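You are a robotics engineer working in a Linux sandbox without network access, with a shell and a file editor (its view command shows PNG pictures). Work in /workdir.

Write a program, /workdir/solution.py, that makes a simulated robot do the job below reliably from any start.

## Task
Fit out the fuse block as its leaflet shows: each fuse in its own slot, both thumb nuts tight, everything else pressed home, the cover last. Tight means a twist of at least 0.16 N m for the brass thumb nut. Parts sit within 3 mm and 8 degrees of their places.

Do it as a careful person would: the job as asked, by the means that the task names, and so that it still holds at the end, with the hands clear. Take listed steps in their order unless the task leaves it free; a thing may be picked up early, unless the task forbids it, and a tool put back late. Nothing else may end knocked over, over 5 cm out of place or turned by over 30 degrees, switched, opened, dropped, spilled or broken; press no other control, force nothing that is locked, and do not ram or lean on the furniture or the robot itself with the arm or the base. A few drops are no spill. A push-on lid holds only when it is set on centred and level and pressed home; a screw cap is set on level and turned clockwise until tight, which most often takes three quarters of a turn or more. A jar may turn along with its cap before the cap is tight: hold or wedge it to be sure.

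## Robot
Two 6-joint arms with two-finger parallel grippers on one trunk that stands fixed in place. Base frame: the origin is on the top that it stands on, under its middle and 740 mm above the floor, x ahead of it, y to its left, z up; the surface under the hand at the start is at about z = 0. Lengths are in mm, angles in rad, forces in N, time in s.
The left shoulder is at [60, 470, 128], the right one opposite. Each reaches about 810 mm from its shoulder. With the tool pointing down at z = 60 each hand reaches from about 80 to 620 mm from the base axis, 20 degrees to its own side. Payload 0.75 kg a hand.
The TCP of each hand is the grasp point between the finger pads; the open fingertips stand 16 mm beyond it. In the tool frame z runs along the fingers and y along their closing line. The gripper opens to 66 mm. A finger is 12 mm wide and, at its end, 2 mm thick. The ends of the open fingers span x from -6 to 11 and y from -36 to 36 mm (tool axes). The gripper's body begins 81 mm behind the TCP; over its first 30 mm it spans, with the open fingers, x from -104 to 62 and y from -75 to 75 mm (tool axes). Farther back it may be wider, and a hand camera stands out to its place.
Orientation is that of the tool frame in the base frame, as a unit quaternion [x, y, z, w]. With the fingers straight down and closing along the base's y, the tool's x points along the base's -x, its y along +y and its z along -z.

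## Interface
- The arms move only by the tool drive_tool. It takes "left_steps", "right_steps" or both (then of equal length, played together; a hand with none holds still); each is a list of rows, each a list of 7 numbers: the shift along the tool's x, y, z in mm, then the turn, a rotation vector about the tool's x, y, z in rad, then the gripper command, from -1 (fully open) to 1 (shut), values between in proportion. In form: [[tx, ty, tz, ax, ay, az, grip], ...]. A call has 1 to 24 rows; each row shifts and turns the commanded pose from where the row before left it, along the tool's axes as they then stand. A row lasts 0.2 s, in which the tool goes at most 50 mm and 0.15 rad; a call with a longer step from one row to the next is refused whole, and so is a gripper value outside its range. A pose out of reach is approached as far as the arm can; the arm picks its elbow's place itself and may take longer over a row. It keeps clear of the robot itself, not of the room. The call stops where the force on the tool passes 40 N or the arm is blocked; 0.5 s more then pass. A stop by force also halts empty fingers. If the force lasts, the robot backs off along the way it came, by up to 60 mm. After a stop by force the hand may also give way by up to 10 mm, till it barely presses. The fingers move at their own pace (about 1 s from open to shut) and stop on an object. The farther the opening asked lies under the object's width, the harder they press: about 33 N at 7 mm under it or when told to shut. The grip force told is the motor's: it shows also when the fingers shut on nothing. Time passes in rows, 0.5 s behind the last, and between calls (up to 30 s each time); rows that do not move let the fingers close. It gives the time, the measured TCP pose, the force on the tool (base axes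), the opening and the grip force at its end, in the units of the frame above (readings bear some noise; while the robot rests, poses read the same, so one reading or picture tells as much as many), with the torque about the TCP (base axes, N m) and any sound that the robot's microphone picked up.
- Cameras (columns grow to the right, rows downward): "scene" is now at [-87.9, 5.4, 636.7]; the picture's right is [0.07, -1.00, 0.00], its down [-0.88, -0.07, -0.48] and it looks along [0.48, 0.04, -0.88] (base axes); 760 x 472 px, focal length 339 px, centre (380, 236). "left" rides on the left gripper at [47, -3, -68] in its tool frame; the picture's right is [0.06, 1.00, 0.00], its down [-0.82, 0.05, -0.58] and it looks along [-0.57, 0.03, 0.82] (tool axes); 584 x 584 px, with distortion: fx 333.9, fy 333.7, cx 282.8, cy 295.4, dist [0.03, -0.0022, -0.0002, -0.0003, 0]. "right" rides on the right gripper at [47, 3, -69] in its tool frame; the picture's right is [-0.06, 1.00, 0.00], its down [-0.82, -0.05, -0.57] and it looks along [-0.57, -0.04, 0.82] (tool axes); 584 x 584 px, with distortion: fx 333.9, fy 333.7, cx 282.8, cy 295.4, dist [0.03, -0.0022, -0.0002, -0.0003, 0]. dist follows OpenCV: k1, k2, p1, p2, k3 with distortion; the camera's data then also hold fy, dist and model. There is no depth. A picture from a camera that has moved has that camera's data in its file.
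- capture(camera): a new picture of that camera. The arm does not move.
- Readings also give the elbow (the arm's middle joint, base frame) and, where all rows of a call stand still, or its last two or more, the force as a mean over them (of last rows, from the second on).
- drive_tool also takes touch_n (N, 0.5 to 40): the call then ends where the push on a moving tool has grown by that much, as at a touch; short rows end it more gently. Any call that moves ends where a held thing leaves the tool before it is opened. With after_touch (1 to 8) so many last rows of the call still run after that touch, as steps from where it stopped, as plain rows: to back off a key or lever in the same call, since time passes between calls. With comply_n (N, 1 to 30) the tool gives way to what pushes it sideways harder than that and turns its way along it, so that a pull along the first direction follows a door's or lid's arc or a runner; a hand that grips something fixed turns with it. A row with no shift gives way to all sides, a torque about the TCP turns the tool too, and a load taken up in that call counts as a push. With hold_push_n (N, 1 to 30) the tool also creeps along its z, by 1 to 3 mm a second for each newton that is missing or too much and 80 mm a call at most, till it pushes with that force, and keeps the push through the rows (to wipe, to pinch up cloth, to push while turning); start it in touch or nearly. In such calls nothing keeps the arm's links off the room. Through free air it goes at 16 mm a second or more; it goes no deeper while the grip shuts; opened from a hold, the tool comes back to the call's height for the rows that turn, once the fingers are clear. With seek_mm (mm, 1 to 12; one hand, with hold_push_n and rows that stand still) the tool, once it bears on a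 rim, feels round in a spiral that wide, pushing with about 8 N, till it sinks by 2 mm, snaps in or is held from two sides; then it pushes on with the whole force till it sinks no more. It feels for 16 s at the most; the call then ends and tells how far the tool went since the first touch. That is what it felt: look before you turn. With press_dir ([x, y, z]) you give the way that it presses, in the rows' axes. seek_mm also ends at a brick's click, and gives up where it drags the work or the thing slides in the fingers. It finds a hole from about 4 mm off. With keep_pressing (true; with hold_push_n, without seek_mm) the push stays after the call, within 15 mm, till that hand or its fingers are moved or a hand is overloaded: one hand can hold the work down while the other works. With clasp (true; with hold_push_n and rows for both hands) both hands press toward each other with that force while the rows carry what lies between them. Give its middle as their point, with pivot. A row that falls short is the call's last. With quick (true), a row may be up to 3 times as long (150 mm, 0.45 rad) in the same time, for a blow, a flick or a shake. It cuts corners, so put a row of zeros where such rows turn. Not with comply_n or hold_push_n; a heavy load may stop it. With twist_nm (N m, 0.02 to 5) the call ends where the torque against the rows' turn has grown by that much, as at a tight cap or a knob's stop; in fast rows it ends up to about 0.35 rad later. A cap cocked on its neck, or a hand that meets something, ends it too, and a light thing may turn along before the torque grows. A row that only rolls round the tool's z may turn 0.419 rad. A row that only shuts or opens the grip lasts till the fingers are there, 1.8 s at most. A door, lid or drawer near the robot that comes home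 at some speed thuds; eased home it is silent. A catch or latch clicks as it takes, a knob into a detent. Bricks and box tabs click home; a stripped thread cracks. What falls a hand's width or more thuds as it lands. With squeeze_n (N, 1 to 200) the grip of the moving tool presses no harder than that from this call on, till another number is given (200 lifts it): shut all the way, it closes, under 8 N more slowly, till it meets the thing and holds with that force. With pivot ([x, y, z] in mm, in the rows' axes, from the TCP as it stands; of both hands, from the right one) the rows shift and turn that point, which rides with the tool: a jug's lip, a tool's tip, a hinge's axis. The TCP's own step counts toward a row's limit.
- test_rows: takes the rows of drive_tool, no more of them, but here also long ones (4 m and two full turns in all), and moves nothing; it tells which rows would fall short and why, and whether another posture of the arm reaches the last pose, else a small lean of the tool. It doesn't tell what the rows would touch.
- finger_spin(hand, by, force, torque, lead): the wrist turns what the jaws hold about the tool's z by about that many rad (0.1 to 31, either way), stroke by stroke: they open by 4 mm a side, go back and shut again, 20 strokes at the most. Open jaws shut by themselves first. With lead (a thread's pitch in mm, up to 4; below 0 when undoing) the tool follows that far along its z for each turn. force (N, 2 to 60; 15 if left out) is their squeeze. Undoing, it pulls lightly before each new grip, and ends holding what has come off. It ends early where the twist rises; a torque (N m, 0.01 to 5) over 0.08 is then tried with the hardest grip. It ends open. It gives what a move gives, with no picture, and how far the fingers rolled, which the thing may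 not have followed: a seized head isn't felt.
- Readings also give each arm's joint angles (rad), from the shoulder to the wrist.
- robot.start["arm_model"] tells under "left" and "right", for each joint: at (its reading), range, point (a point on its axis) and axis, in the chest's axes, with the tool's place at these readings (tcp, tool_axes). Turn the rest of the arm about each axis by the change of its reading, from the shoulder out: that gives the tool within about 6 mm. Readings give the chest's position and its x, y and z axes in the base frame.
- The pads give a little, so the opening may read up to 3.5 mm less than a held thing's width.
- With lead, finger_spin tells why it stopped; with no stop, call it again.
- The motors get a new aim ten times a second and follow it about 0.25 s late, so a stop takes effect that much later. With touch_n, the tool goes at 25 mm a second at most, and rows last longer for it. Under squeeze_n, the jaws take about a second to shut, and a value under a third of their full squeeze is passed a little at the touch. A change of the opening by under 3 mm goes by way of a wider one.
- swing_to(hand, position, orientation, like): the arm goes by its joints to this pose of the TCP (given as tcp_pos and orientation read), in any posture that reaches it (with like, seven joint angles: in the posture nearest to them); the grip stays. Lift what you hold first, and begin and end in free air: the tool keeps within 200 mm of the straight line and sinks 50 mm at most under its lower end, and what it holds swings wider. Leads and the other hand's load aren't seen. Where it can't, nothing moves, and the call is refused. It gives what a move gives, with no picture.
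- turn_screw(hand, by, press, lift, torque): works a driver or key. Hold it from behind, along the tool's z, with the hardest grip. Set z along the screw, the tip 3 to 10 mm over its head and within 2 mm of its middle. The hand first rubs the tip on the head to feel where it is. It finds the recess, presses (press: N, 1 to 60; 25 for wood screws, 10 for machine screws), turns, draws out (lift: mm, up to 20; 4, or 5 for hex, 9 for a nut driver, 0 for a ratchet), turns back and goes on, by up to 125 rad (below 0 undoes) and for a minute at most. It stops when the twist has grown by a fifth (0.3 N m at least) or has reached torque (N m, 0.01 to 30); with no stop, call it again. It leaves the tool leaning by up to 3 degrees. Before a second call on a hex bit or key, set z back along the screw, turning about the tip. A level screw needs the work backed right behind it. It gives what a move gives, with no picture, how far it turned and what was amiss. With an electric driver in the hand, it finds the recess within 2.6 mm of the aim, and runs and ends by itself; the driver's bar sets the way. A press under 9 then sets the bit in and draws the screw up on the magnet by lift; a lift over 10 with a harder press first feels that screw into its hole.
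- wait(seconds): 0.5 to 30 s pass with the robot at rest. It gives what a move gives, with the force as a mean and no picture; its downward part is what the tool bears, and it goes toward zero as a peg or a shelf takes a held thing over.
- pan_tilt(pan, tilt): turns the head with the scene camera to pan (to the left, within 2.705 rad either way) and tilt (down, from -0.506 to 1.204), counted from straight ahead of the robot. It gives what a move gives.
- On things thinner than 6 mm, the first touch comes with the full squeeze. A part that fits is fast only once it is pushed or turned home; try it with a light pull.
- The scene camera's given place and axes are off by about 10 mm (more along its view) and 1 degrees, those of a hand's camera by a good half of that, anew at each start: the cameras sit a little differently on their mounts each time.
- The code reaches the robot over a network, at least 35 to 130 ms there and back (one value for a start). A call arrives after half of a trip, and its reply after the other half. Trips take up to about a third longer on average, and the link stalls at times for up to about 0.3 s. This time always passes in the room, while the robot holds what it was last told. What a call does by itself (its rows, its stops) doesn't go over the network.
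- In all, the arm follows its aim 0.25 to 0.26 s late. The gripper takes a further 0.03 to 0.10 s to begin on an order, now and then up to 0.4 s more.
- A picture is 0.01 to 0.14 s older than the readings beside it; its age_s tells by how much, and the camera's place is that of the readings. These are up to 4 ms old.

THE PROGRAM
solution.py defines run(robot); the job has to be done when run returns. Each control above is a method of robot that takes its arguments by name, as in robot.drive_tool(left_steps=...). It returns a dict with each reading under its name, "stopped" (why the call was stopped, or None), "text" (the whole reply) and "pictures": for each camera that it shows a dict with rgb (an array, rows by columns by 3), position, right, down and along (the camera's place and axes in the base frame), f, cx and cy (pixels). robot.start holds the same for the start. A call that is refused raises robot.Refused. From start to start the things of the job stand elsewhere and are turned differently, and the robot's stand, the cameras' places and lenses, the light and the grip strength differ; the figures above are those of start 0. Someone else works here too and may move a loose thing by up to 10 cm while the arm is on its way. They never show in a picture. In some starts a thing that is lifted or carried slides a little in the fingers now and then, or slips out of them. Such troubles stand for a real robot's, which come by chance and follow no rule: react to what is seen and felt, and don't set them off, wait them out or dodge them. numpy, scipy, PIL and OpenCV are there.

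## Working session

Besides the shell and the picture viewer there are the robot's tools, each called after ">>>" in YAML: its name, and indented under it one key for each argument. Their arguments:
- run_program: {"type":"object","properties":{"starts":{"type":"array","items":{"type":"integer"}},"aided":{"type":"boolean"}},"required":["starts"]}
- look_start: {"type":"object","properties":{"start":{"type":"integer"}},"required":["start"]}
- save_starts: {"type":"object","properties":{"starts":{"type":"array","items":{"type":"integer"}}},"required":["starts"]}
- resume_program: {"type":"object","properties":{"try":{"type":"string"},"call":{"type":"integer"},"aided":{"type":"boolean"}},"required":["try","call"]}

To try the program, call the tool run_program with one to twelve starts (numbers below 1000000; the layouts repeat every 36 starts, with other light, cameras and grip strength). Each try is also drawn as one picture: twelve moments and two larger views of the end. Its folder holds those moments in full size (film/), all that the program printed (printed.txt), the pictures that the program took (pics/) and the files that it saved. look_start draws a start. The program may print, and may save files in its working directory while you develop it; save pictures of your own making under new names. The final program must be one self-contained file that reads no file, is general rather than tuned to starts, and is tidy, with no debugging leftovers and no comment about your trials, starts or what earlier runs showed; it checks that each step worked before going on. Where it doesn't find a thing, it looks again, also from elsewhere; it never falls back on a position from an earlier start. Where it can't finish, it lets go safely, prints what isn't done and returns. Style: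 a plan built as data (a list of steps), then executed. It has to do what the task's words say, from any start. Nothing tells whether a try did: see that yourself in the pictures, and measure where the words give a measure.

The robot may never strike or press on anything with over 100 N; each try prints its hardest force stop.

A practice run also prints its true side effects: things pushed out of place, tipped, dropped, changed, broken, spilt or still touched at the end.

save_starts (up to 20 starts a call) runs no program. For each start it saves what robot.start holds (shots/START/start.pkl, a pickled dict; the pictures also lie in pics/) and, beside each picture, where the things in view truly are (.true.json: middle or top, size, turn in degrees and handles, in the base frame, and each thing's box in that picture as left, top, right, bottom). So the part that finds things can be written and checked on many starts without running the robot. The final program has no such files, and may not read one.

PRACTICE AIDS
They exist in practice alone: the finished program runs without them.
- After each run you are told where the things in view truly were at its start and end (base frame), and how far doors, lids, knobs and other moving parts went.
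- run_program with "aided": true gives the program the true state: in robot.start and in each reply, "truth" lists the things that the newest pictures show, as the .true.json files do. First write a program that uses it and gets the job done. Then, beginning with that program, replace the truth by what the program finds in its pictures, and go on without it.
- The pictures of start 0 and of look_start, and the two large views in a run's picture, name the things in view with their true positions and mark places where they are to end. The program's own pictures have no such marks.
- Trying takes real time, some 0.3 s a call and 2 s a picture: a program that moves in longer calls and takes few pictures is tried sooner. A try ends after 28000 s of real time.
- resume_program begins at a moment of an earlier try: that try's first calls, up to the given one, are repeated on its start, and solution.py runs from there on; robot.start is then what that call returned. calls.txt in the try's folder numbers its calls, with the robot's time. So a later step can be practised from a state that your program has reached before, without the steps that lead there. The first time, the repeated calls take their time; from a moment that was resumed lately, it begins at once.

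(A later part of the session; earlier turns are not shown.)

```bash
cd /workdir; ls; wc -l src/*.py dev/*.py
```

```text
build.sh
dev
mont.py
pics
runs
shots
solution.py
src
start0
view
    82 src/p1_base.py
   171 src/p2_arm.py
   257 src/p3_vision.py
   121 src/p4_shapes.py
    91 src/p5_room.py
    32 dev/a1.py
    28 dev/a10.py
    22 dev/a11.py
     6 dev/a2.py
    13 dev/a3.py
    26 dev/a4.py
    41 dev/a5.py
     4 dev/a6.py
    51 dev/a7.py
    44 dev/a8.py
     6 dev/a9.py
    76 dev/blk.py
    72 dev/ex.py
   730 dev/fb.py
     7 dev/layouts.py
   111 dev/lib.py
    61 dev/off.py
    15 dev/plot.py
    22 dev/t1.py
    17 dev/t2.py
    13 dev/t3.py
    34 dev/t4.py
  2153 total
```

```bash
cd /workdir; cat src/p1_base.py src/p2_arm.py
```

```text
"""Fit out the fuse block: strip, thumb nuts, boots, fuses, relays, flasher, cover.

Lengths are in mm and angles in rad. A pose is a 4 x 4 matrix, in the base frame unless its name says otherwise.
"""
from dataclasses import dataclass, field
from functools import cached_property
from itertools import product

import cv2
import numpy as np
from scipy.ndimage import maximum_filter1d
from scipy.spatial.transform import Rotation

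cv2.setNumThreads(1)
PI = np.pi
DEG = PI / 180


class Setback(Exception):
    """A step did not work out; the message says what was seen or felt."""


# ---------------------------------------------------------------- poses

def shift(x=0.0, y=0.0, z=0.0):
    pose = np.eye(4)
    pose[:3, 3] = x, y, z
    return pose


def turn(x=0.0, y=0.0, z=0.0):
    pose = np.eye(4)
    pose[:3, :3] = cv2.Rodrigues(np.array([x, y, z], float))[0]
    return pose


def inv(pose):
    out = np.eye(4)
    out[:3, :3] = pose[:3, :3].T
    out[:3, 3] = -pose[:3, 3] @ pose[:3, :3]
    return out


def apply(pose, points):
    return np.asarray(points, float) @ pose[:3, :3].T + pose[:3, 3]


def rotvec(pose):
    return Rotation.from_matrix(pose[:3, :3]).as_rotvec()


def nudge(pose, step):
    """The pose shifted by step[:3] and turned about its own origin by step[3:], both along the outer axes."""
    out = turn(*step[3:]) @ pose
    out[:3, 3] = pose[:3, 3] + step[:3]
    return out


def gap(start, end):
    """The step for which nudge(start, step) is end."""
    return np.r_[end[:3, 3] - start[:3, 3], rotvec(end[:3, :3] @ start[:3, :3].T)]


def heading(pose):
    return np.arctan2(pose[1, 0], pose[0, 0])


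def wrap(angle, period=2 * PI):
    return (angle + period / 2) % period - period / 2


def norm(vectors):
    return np.linalg.norm(vectors, axis=-1)


def jacobian(function, x, step=1e-2):
    value = function(x)
    return value, np.array([function(x + step * unit) - value for unit in np.eye(len(x))]).T / step


DOWN = turn(y=PI)
LEVER = np.array([1, 1, 1, 200, 200, 200.0])   # weighs shifts against turns
# ---------------------------------------------------------------- arm

MOVING_JOINTS = [0, 1, 3, 4, 5, 6]
UPPER_ARM = np.array([59.55, 0, 300.0])
FOREARM = 300.0
HAND_LENGTH = 199.7
FULL_OPENING = 66.0


class Chain:
    """Kinematics of one arm: waist, shoulder, elbow and a spherical wrist."""

    def __init__(self, model, chest):
        self.shoulder = np.array(model["point"][1]) + chest
        self.sense = np.sign(model["axis"][0][2])
        self.limits = np.array(model["range"])[MOVING_JOINTS]

    def frames(self, q):
        """The frames of waist, shoulder, elbow, forearm roll, wrist, hand roll and TCP."""
        steps = (shift(*self.shoulder) @ turn(z=self.sense * q[0]), turn(y=q[1]), shift(*UPPER_ARM) @ turn(y=q[2]),
                 shift(z=FOREARM) @ turn(z=self.sense * q[3]), turn(y=q[4]), turn(z=self.sense * q[5]),
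                 shift(z=HAND_LENGTH))
        frames = [steps[0]]
        for step in steps[1:]:
            frames.append(frames[-1] @ step)
        return frames

    def pose(self, q):
        return self.frames(q)[-1]

    def jacobian(self, q):
        frames = self.frames(q)
        axes = np.array([f[:3, 2] * self.sense if j in (0, 3, 5) else f[:3, 1] for j, f in enumerate(frames[:6])])
        levers = frames[6][:3, 3] - np.array([f[:3, 3] for f in frames[:6]])
        return np.vstack([np.cross(axes, levers).T, axes.T])

    def solve(self, pose, near=None, margin=0.06):
        """Joint angles for the pose with the elbow up and the wrist as it is in near; None if out of reach."""
        wrist = apply(pose, [0, 0, -HAND_LENGTH]) - self.shoulder
        upper, span = norm(UPPER_ARM), norm(wrist)
        if not 150 < span < upper + FOREARM - 10:
            return None
        azimuth = np.arctan2(wrist[1], wrist[0])
        slope = np.arctan2(norm(wrist[:2]), wrist[2])
        shoulder = (slope - np.arccos((upper ** 2 + span ** 2 - FOREARM ** 2) / (2 * upper * span))
                    - np.arctan2(UPPER_ARM[0], UPPER_ARM[2]))
        forearm = slope + np.arccos((FOREARM ** 2 + span ** 2 - upper ** 2) / (2 * FOREARM * span))
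        rest = (turn(z=azimuth) @ turn(y=forearm)).T @ pose
        options = []
        for flip in (1,) if near is None else (1, -1):
            q = np.array([self.sense * azimuth, shoulder, forearm - shoulder,
                          self.sense * np.arctan2(flip * rest[1, 2], flip * rest[0, 2]),
                          flip * np.arccos(np.clip(rest[2, 2], -1, 1)),
                          self.sense * np.arctan2(flip * rest[2, 1], -flip * rest[2, 0])])
            options.append(q)
        q = min(options, key=lambda q: 0 if near is None else abs(q[3] - near[3]))
        return q if np.all((q > self.limits[:, 0] + margin) & (q < self.limits[:, 1] - margin)) else None


class Arm:
    """One arm with its hand camera. q holds the motors' readings; the true joints lie at q + offsets."""

    def __init__(self, robot, side):
        self.robot, self.side = robot, side
        start = robot.start
        self.chain = Chain(start["arm_model"][side], np.array([0, 0, round(start["chest position"][2])]))
        self.offsets = np.zeros(6)
        self.lag = np.zeros(6)   # aim minus reading, for each joint
        self.bias = np.zeros(6)   # what the lag has been beyond the expected
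        self.grip = -1.0
        self.read(start)
        self.given_mount = inv(self.chain.pose(self.q)) @ given_pose(start["pictures"][side])
        self.mount = self.given_mount

    def read(self, reply):
        read_pose = shift(*reply[self.side + "_tcp_pos"])
        read_pose[:3, :3] = Rotation.from_quat(reply[self.side + "_orientation"]).as_matrix()
        q = np.array(reply[self.side + "_joint angles"])[MOVING_JOINTS]
        weights = np.array([15, 15, 15, 1500, 1500, 1500])   # the pose's reading refines the joints' coarser ones
        matrix = np.vstack([self.chain.jacobian(q) * weights[:, None], 1000 * np.eye(6)])
        wanted = np.r_[gap(self.chain.pose(q), read_pose) * weights, np.zeros(6)]
        self.q = q + np.linalg.lstsq(matrix, wanted, rcond=None)[0]
        self.opening = reply[self.side + "_opening"]
        self.force = np.array(reply[self.side + "_contact_force"])
        self.reply = reply

    def pose(self, q=None):
        return self.chain.pose((self.q if q is None else q) + self.offsets)

    def solve(self, pose, near=None):
        q = self.chain.solve(pose, near)
        return None if q is None else q - self.offsets

    def look(self):
        return View(self.robot.capture(camera=self.side)["pictures"][self.side], self, self.q)

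    def rows(self, aims):
        """Rows that lead the commanded pose through the given joint aims."""
        rows, last = [], self.q + self.lag
        for aim in aims:
            if len(rows) and np.abs(aim - last).max() < 1e-6:
                continue
            for count in range(1, 60):
                poses = [self.chain.pose(last + (aim - last) * i / count) for i in range(count + 1)]
                steps = [inv(a) @ b for a, b in zip(poses, poses[1:])]
                if all(norm(s[:3, 3]) < 45 and norm(rotvec(s)) < 0.145 for s in steps):
                    break
            rows += [[*map(float, s[:3, 3]), *map(float, rotvec(s)), self.grip] for s in steps]
            last = aim
        return rows

    def drive(self, aims, rest=0, **options):
        """Plays the aims, then rests for some rows. Gives the reason for a stop, or None."""
        rows = self.rows(aims) + [[0.0] * 6 + [self.grip]] * rest
        aim = aims[-1] if len(aims) else self.q + self.lag
        for first in range(0, len(rows), 24):
            reply = self.robot.drive_tool(**{self.side + "_steps": rows[first:first + 24]}, **options)
            self.read(reply)
            if reply["stopped"]:
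                self.lag = np.zeros(6)
                return reply["stopped"]
        self.lag = aim - self.q
        return None

    def set_opening(self, opening, **options):
        self.grip = float(np.clip(1 - 2 * opening / FULL_OPENING, -1, 1))
        return self.drive([], rest=1, **options)

    def expected_lag(self, q, direction):
        """How far each joint trails its aim: by its sag, and by its friction in the direction of travel."""
        reach = norm((self.chain.frames(q)[4][:3, 3] - self.chain.shoulder)[:2])
        sag = np.array([0, -0.047 * reach, -10.5, 0, 0, 0])
        friction = np.array([4.5, 0.028 * reach, 9.0, 2.5, 2.0, 4.0])
        return (sag + friction * direction) / 1000 + self.bias

    def swing(self, q):
        """Goes to the joint angles by the joints, which also makes the commanded pose known."""
        self.bias = np.zeros(6)
        aim = q + self.expected_lag(q, 0)
        pose = self.chain.pose(aim)
        self.read(self.robot.swing_to(hand=self.side, position=pose[:3, 3].tolist(),
                                      orientation=Rotation.from_matrix(pose[:3, :3]).as_quat().tolist(),
                                      like=np.insert(aim, 2, 0).tolist()))
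        self.lag = aim - self.q

    def ease(self, goal, speed=25.0, learn=True, **options):
        """One steady move to the joint angles, leading each joint by its lag."""
        before, way = self.q, goal - self.q
        direction = np.sign(way) * (np.abs(way) > [0.001, 0.0015, 0.002, 0.002, 0.002, 0.004])
        lead = self.expected_lag(goal, direction)
        count = int(np.clip(norm(gap(self.pose(), self.pose(goal)) * LEVER) / (0.2 * speed) + 1.5, 1, 20))
        stop = self.drive([before + lead + way * i / count for i in range(count + 1)], **options)
        if learn and not stop:
            self.bias += 0.5 * np.abs(direction) * np.clip(goal - self.q, -0.01, 0.01)
        return stop

    def settle(self, pose, tolerance=0.7, tries=6):
        """Eases to the pose till the TCP lies within the tolerance."""
        goal = self.solve(pose, self.q)
        for _ in range(tries):
            self.ease(goal)
            if norm((self.pose() - pose)[:3, 3] * [1, 1, 0.5]) < tolerance:
                break

    def follow(self, path, rest=1):
        """Travels through the postures."""
        stop = self.drive([q + self.expected_lag(q, 0) for q in path], rest)
        if stop:
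            raise Setback(f"the {self.side} arm was stopped on its way: {stop}")
        if norm(gap(self.pose(), self.pose(path[-1])) * LEVER) > 20:
            self.swing(path[-1])
```

```bash
cd /workdir; cat src/p3_vision.py
```

```text
# ---------------------------------------------------------------- pictures

def given_pose(picture):
    pose = shift(*picture["position"])
    pose[:3, :3] = Rotation.from_matrix(np.array([picture["right"], picture["down"], picture["along"]]).T).as_matrix()
    return pose


class View:
    """A picture of a hand camera with its lens and the posture in which it was taken."""

    def __init__(self, picture, arm, q):
        self.rgb, self.arm, self.q, self.opening = picture["rgb"], arm, q, arm.opening
        self.focal = np.array([picture["f"], picture.get("fy", picture["f"])])
        self.centre = np.array([picture["cx"], picture["cy"]])
        self.dist = np.array(picture.get("dist", np.zeros(5)), float)

    @property
    def pose(self):
        return self.hand @ self.arm.mount

    @property
    def hand(self):
        return self.arm.pose(self.q)

    @cached_property
    def fingers(self):
        return finger_mask(self)

    @cached_property
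    def tones(self):
        return np.log(blur(self.rgb, 0.6) + 25)

    def project(self, points, pose=None):
        local = apply(inv(self.pose if pose is None else pose), points)
        x, y = np.moveaxis(local[..., :2] / np.maximum(local[..., 2:], 1.0), -1, 0)
        k1, k2, p1, p2, k3 = self.dist
        r2 = np.minimum(x * x + y * y, 4.0)
        scale = 1 + r2 * (k1 + r2 * (k2 + r2 * k3))
        return np.stack([x * scale + 2 * p1 * x * y + p2 * (r2 + 2 * x * x),
                         y * scale + 2 * p2 * x * y + p1 * (r2 + 2 * y * y)], -1) * self.focal + self.centre

    def shows(self, pixels, border=8):
        """Which pixels lie in the picture and beside the hand's own fingers."""
        size = np.array(self.rgb.shape[1::-1])
        cells = np.clip(np.int32(pixels), 0, size - 1)
        return np.all((pixels > border) & (pixels < size - border), -1) & ~self.fingers[cells[..., 1], cells[..., 0]]

    def on_plane(self, pixels, height):
        """Where the rays through the pixels meet a level plane."""
        matrix = np.array([[self.focal[0], 0, self.centre[0]], [0, self.focal[1], self.centre[1]], [0, 0, 1]])
        flat = cv2.undistortPoints(np.array(pixels, float).reshape(-1, 1, 2), matrix, self.dist).reshape(-1, 2)
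        pose = self.pose
        rays = np.c_[flat, np.ones(len(flat))] @ pose[:3, :3].T
        return pose[:3, 3] + rays * ((height - pose[2, 3]) / np.minimum(rays[:, 2:], -0.02))

    def from_above(self, image, xs, ys, height):
        """The image as seen straight from above on a level plane: rows follow xs, columns ys."""
        pixels = self.project(np.stack(np.broadcast_arrays(xs[:, None], ys[None], height), -1))
        return sample(image, pixels)


def sample(image, pixels):
    pixels = pixels.astype(np.float32)
    return cv2.remap(image, pixels[..., 0], pixels[..., 1], cv2.INTER_LINEAR, borderMode=cv2.BORDER_REPLICATE)


def blur(image, sigma):
    return cv2.GaussianBlur(np.asarray(image, np.float32), (0, 0), sigma)


def find_edges(image, pixels, normals, reach):
    """The steepest rise of the image along each normal: its place and its steepness (0 where there is none)."""
    steps = np.arange(-reach - 1, reach + 1.01, 0.5)
    values = sample(image, pixels[:, None] + normals[:, None] * steps[None, :, None])
    slopes, steps = values[:, 2:] - values[:, :-2], steps[1:-1]
    best = np.clip(np.argmax(slopes * (1 - 0.3 * (steps / reach) ** 2), 1), 1, len(steps) - 2)
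    before, peak, after = (slopes[np.arange(len(best)), best + k] for k in (-1, 0, 1))
    inside = np.all((pixels > reach) & (pixels < np.array(image.shape[1::-1]) - reach - 1), 1)
    found = inside & (peak >= before) & (peak >= after)
    offset = steps[best] + 0.25 * (before - after) / np.minimum(before - 2 * peak + after, -1e-3)
    return pixels + normals * offset[:, None], np.where(found, np.maximum(peak, 0), 0)


def align(view, image, camera, points, tangents, normals, reaches, prior, contrast=12.0):
    """Moves a camera pose till the model's edges, bright on their normals' side, lie on those of the image.

    Gives the pose, its information matrix (for steps scaled by LEVER) and which points found their edge.
    """
    first = camera
    for reach in reaches:
        pixels = view.project(points, camera)
        along = view.project(points + 0.1 * tangents, camera) - pixels
        across = along[:, ::-1] * [1, -1] / np.maximum(norm(along), 1e-9)[:, None]
        across *= np.sign(np.sum((view.project(points + 0.1 * normals, camera) - pixels) * across, 1))[:, None]
        edges, steepness = find_edges(image, pixels, across, reach)
        for _ in range(3):
            misses, slopes = jacobian(
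                lambda step: np.sum((view.project(points, nudge(camera, step / LEVER)) - edges) * across, 1), np.zeros(6))
            weights = np.clip(steepness / contrast - 0.3, 0, 1) / (1 + (misses / (0.2 * reach)) ** 2)
            information = slopes.T @ (slopes * weights[:, None])
            pull = prior * gap(first, camera) * LEVER
            step = np.linalg.solve(information + prior * np.eye(6), -slopes.T @ (weights * misses) - pull)
            camera = nudge(camera, step / LEVER)
    return camera, information, (weights > 0) & (np.abs(misses) < 1)


# ---------------------------------------------------------------- the block's printed top and the fingers

BLOCK_TOP = 38.0
FUSE_X, FUSE_YS = -24.0, 76.0 - 23.0 * np.arange(6)
SOCKET_X, RELAY_YS, FLASHER_Y = 21.8, (69.05, 25.0), -21.05


def block_print():
    """The printed rectangles in the block's frame: x, y, length, width and whether they are light (1) or dark (-1)."""
    shapes = []
    for y in FUSE_YS:
        shapes += [(FUSE_X, y, 23.9, 10.75, 1), (-40.6, y, 6.0, 16.3, 1)]
        shapes += [(FUSE_X + side * 4.63, y, 6.6, 2.1, -1) for side in (-1, 1)]
    for y in (*RELAY_YS, FLASHER_Y):
        shapes.append((SOCKET_X, y, 32.2, 32.2, 1))
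    for side in (-1, 1):
        shapes.append((SOCKET_X, FLASHER_Y + side * 6.0, 7.2, 2.1, -1))
        for y in RELAY_YS:
            shapes += [(SOCKET_X, y + side * 8.42, 7.2, 2.1, -1), (SOCKET_X + side * 8.42, y, 2.1, 7.2, -1)]
    return shapes


def print_edges():
    points, normals = [], []
    for (x, y, length, width, light), side, axis in product(block_print(), (-1, 1), (0, 1)):
        outward, along = np.eye(3)[axis] * side, np.eye(3)[1 - axis]
        depth, span = (length, width) if axis == 0 else (width, length)
        count = int(span / 2.5)
        for i in range(count):
            points.append([x, y, 0] + outward * depth / 2 + along * ((i + 0.5) / count - 0.5) * (span - 1.5))
            normals.append(-light * outward)
    return np.array(points), np.cross(normals, [0, 0, 1]), np.array(normals)


PRINT_EDGES = print_edges()


def search_block(view):
    """A first guess at the block's pose, from matching its print over the table."""
    def detail(image):
        return blur(image, 1) - blur(image, 5)

    xs, ys = np.arange(60.0, 460), np.arange(-260.0, 260)
    brightness = np.log(view.rgb.max(-1).astype(np.float32) + 20)
    best = (0, None)
    for height in BLOCK_TOP + np.array([-16, -8, 0, 8, 16]):
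        top = np.clip(detail(view.from_above(brightness, xs, ys, height)), -0.15, 0.15)
        for yaw in np.arange(-12, 13, 3) * DEG:
            pattern = np.zeros((130, 210), np.float32)
            for x, y, length, width, light in block_print():
                corners = apply(turn(z=yaw), [[x + a * length / 2, y + b * width / 2, 0]
                                              for a, b in ((1, 1), (1, -1), (-1, -1), (-1, 1))])
                cv2.fillConvexPoly(pattern, np.int32((corners[:, 1::-1] + [105, 65]) * 16), float(light > 0), shift=4)
            _, score, _, (column, row) = cv2.minMaxLoc(cv2.matchTemplate(top, detail(pattern), cv2.TM_CCORR))
            if score > best[0]:
                best = score, shift(xs[row + 65], ys[column + 105], height) @ turn(z=yaw)
    return best[1]


def finger_outline(opening):
    """Points, tangents and outward normals of the fingers' outline near their tips, in the tool frame."""
    lines = (([-2.48, 0.06, 15.1], [-10.2, 1.08, -18.9], 18), ([-0.5, 0, 17.1], [6.8, 0, 17.1], 8),
             ([8.81, 2.16, 14.1], [17.56, 9.42, -18.9], 18))
    points, tangents = [], []
    for side, (start, end, count) in product((-1, 1), lines):
        line = (np.linspace(start, end, count) + [0, opening / 2, 0]) * [1, side, 1]
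        points.append(line)
        tangents.append(np.tile((line[-1] - line[0]) / norm(line[-1] - line[0]), (count, 1)))
    points = np.vstack(points)
    return points, np.vstack(tangents), np.c_[points[:, 0] - 4, 0 * points[:, 1], 5 + 0 * points[:, 2]]


def finger_mask(view):
    """True where the picture shows the hand's own fingers."""
    mask = np.zeros(view.rgb.shape[:2], np.uint8)
    corners = np.array([[-3, -0.5, 18], [9.3, -0.5, 18], [-3, 3, 18], [9.3, 3, 18],
                        [-18, 0, -45], [26, 0, -45], [-18, 24, -45], [26, 24, -45]])
    for side in (-1, 1):
        pixels = view.project((corners + [0, view.opening / 2, 0]) * [1, side, 1], view.arm.mount)
        cv2.fillConvexPoly(mask, cv2.convexHull(np.int32(pixels)), 1)
    return mask > 0


def sight_block(view, block, share):
    """The camera's pose in the block's frame and its information, or None if too little of the print shows."""
    camera = inv(block) @ view.pose
    free = view.shows(view.project(PRINT_EDGES[0], camera))
    if free.sum() < 100:
        return None
    camera, information, found = align(view, blur(view.rgb.max(-1), 0.7), camera,
                                       *(part[free] for part in PRINT_EDGES), (8, 5, 3, 2, 2), 1e-3)
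    return (camera, information) if found.sum() > max(100, share * free.sum()) else None


def sight_fingers(views):
    """The camera's pose in the tool frame and its information, from pictures taken with open fingers."""
    image = blur(np.percentile([view.rgb.mean(-1) for view in views], 85, axis=0), 0.8)
    outline = finger_outline(np.mean([view.opening for view in views]))
    camera, information, found = align(views[0], image, views[0].arm.given_mount, *outline, (45, 25, 12, 6, 3, 3), 0.02)
    return (camera, information) if found.mean() > 0.7 else None


class Calibration:
    """Fits the block's pose, the joints' offsets and the cameras' mounts to all sightings so far."""

    SPREAD = np.r_[[0.03] * 6, [4.0] * 3, [0.008] * 3]   # of an arm's offsets and of its camera's mount

    def __init__(self, arms):
        self.arms, self.block = arms, None
        self.sightings, self.fingers = [], {}
        self.values = np.zeros(3 + 12 * len(arms))

    @staticmethod
    def whiten(information, floor):
        """The root of the information once a floor of uncertainty (mm) is added to the picture's own."""
        covariance = 2 * np.linalg.inv(information + 1e-3 * np.eye(6)) + floor ** 2 * np.eye(6)
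        return np.linalg.cholesky(np.linalg.inv(covariance)).T

    def add_block(self, view, search=False):
        guess = search_block(view) if search else self.block
        sighting = sight_block(view, guess, 0.7 if search else 0.45)
        if sighting is None:
            return False
        if self.block is None:
            self.values[:3] = guess[0, 3], guess[1, 3], heading(guess) * 200
        self.sightings.append((view.arm, view.q, sighting[0], self.whiten(sighting[1], 0.35)))
        self.update()
        return True

    def add_fingers(self, views):
        sighting = sight_fingers(views)
        if sighting is not None:
            self.fingers[views[0].arm] = sighting[0], self.whiten(sighting[1], 0.1)
        return sighting is not None

    def misfit(self, values):
        self.block = shift(values[0], values[1], BLOCK_TOP) @ turn(z=values[2] / 200)
        for arm, own in zip(self.arms, values[3:].reshape(-1, 12) * self.SPREAD):
            arm.offsets, arm.mount = own[:6], nudge(arm.given_mount, own[6:])
        to_block = inv(self.block)
        parts = [values[3:]]
        parts += [root @ (gap(seen, arm.mount) * LEVER) for arm, (seen, root) in self.fingers.items()]
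        parts += [root @ (gap(seen, to_block @ arm.pose(q) @ arm.mount) * LEVER) for arm, q, seen, root in self.sightings]
        return np.concatenate(parts)

    def update(self):
        for _ in range(2):
            misses, slopes = jacobian(self.misfit, self.values, 1e-3)
            self.values -= np.linalg.lstsq(slopes, misses, rcond=None)[0]
        self.misfit(self.values)
```

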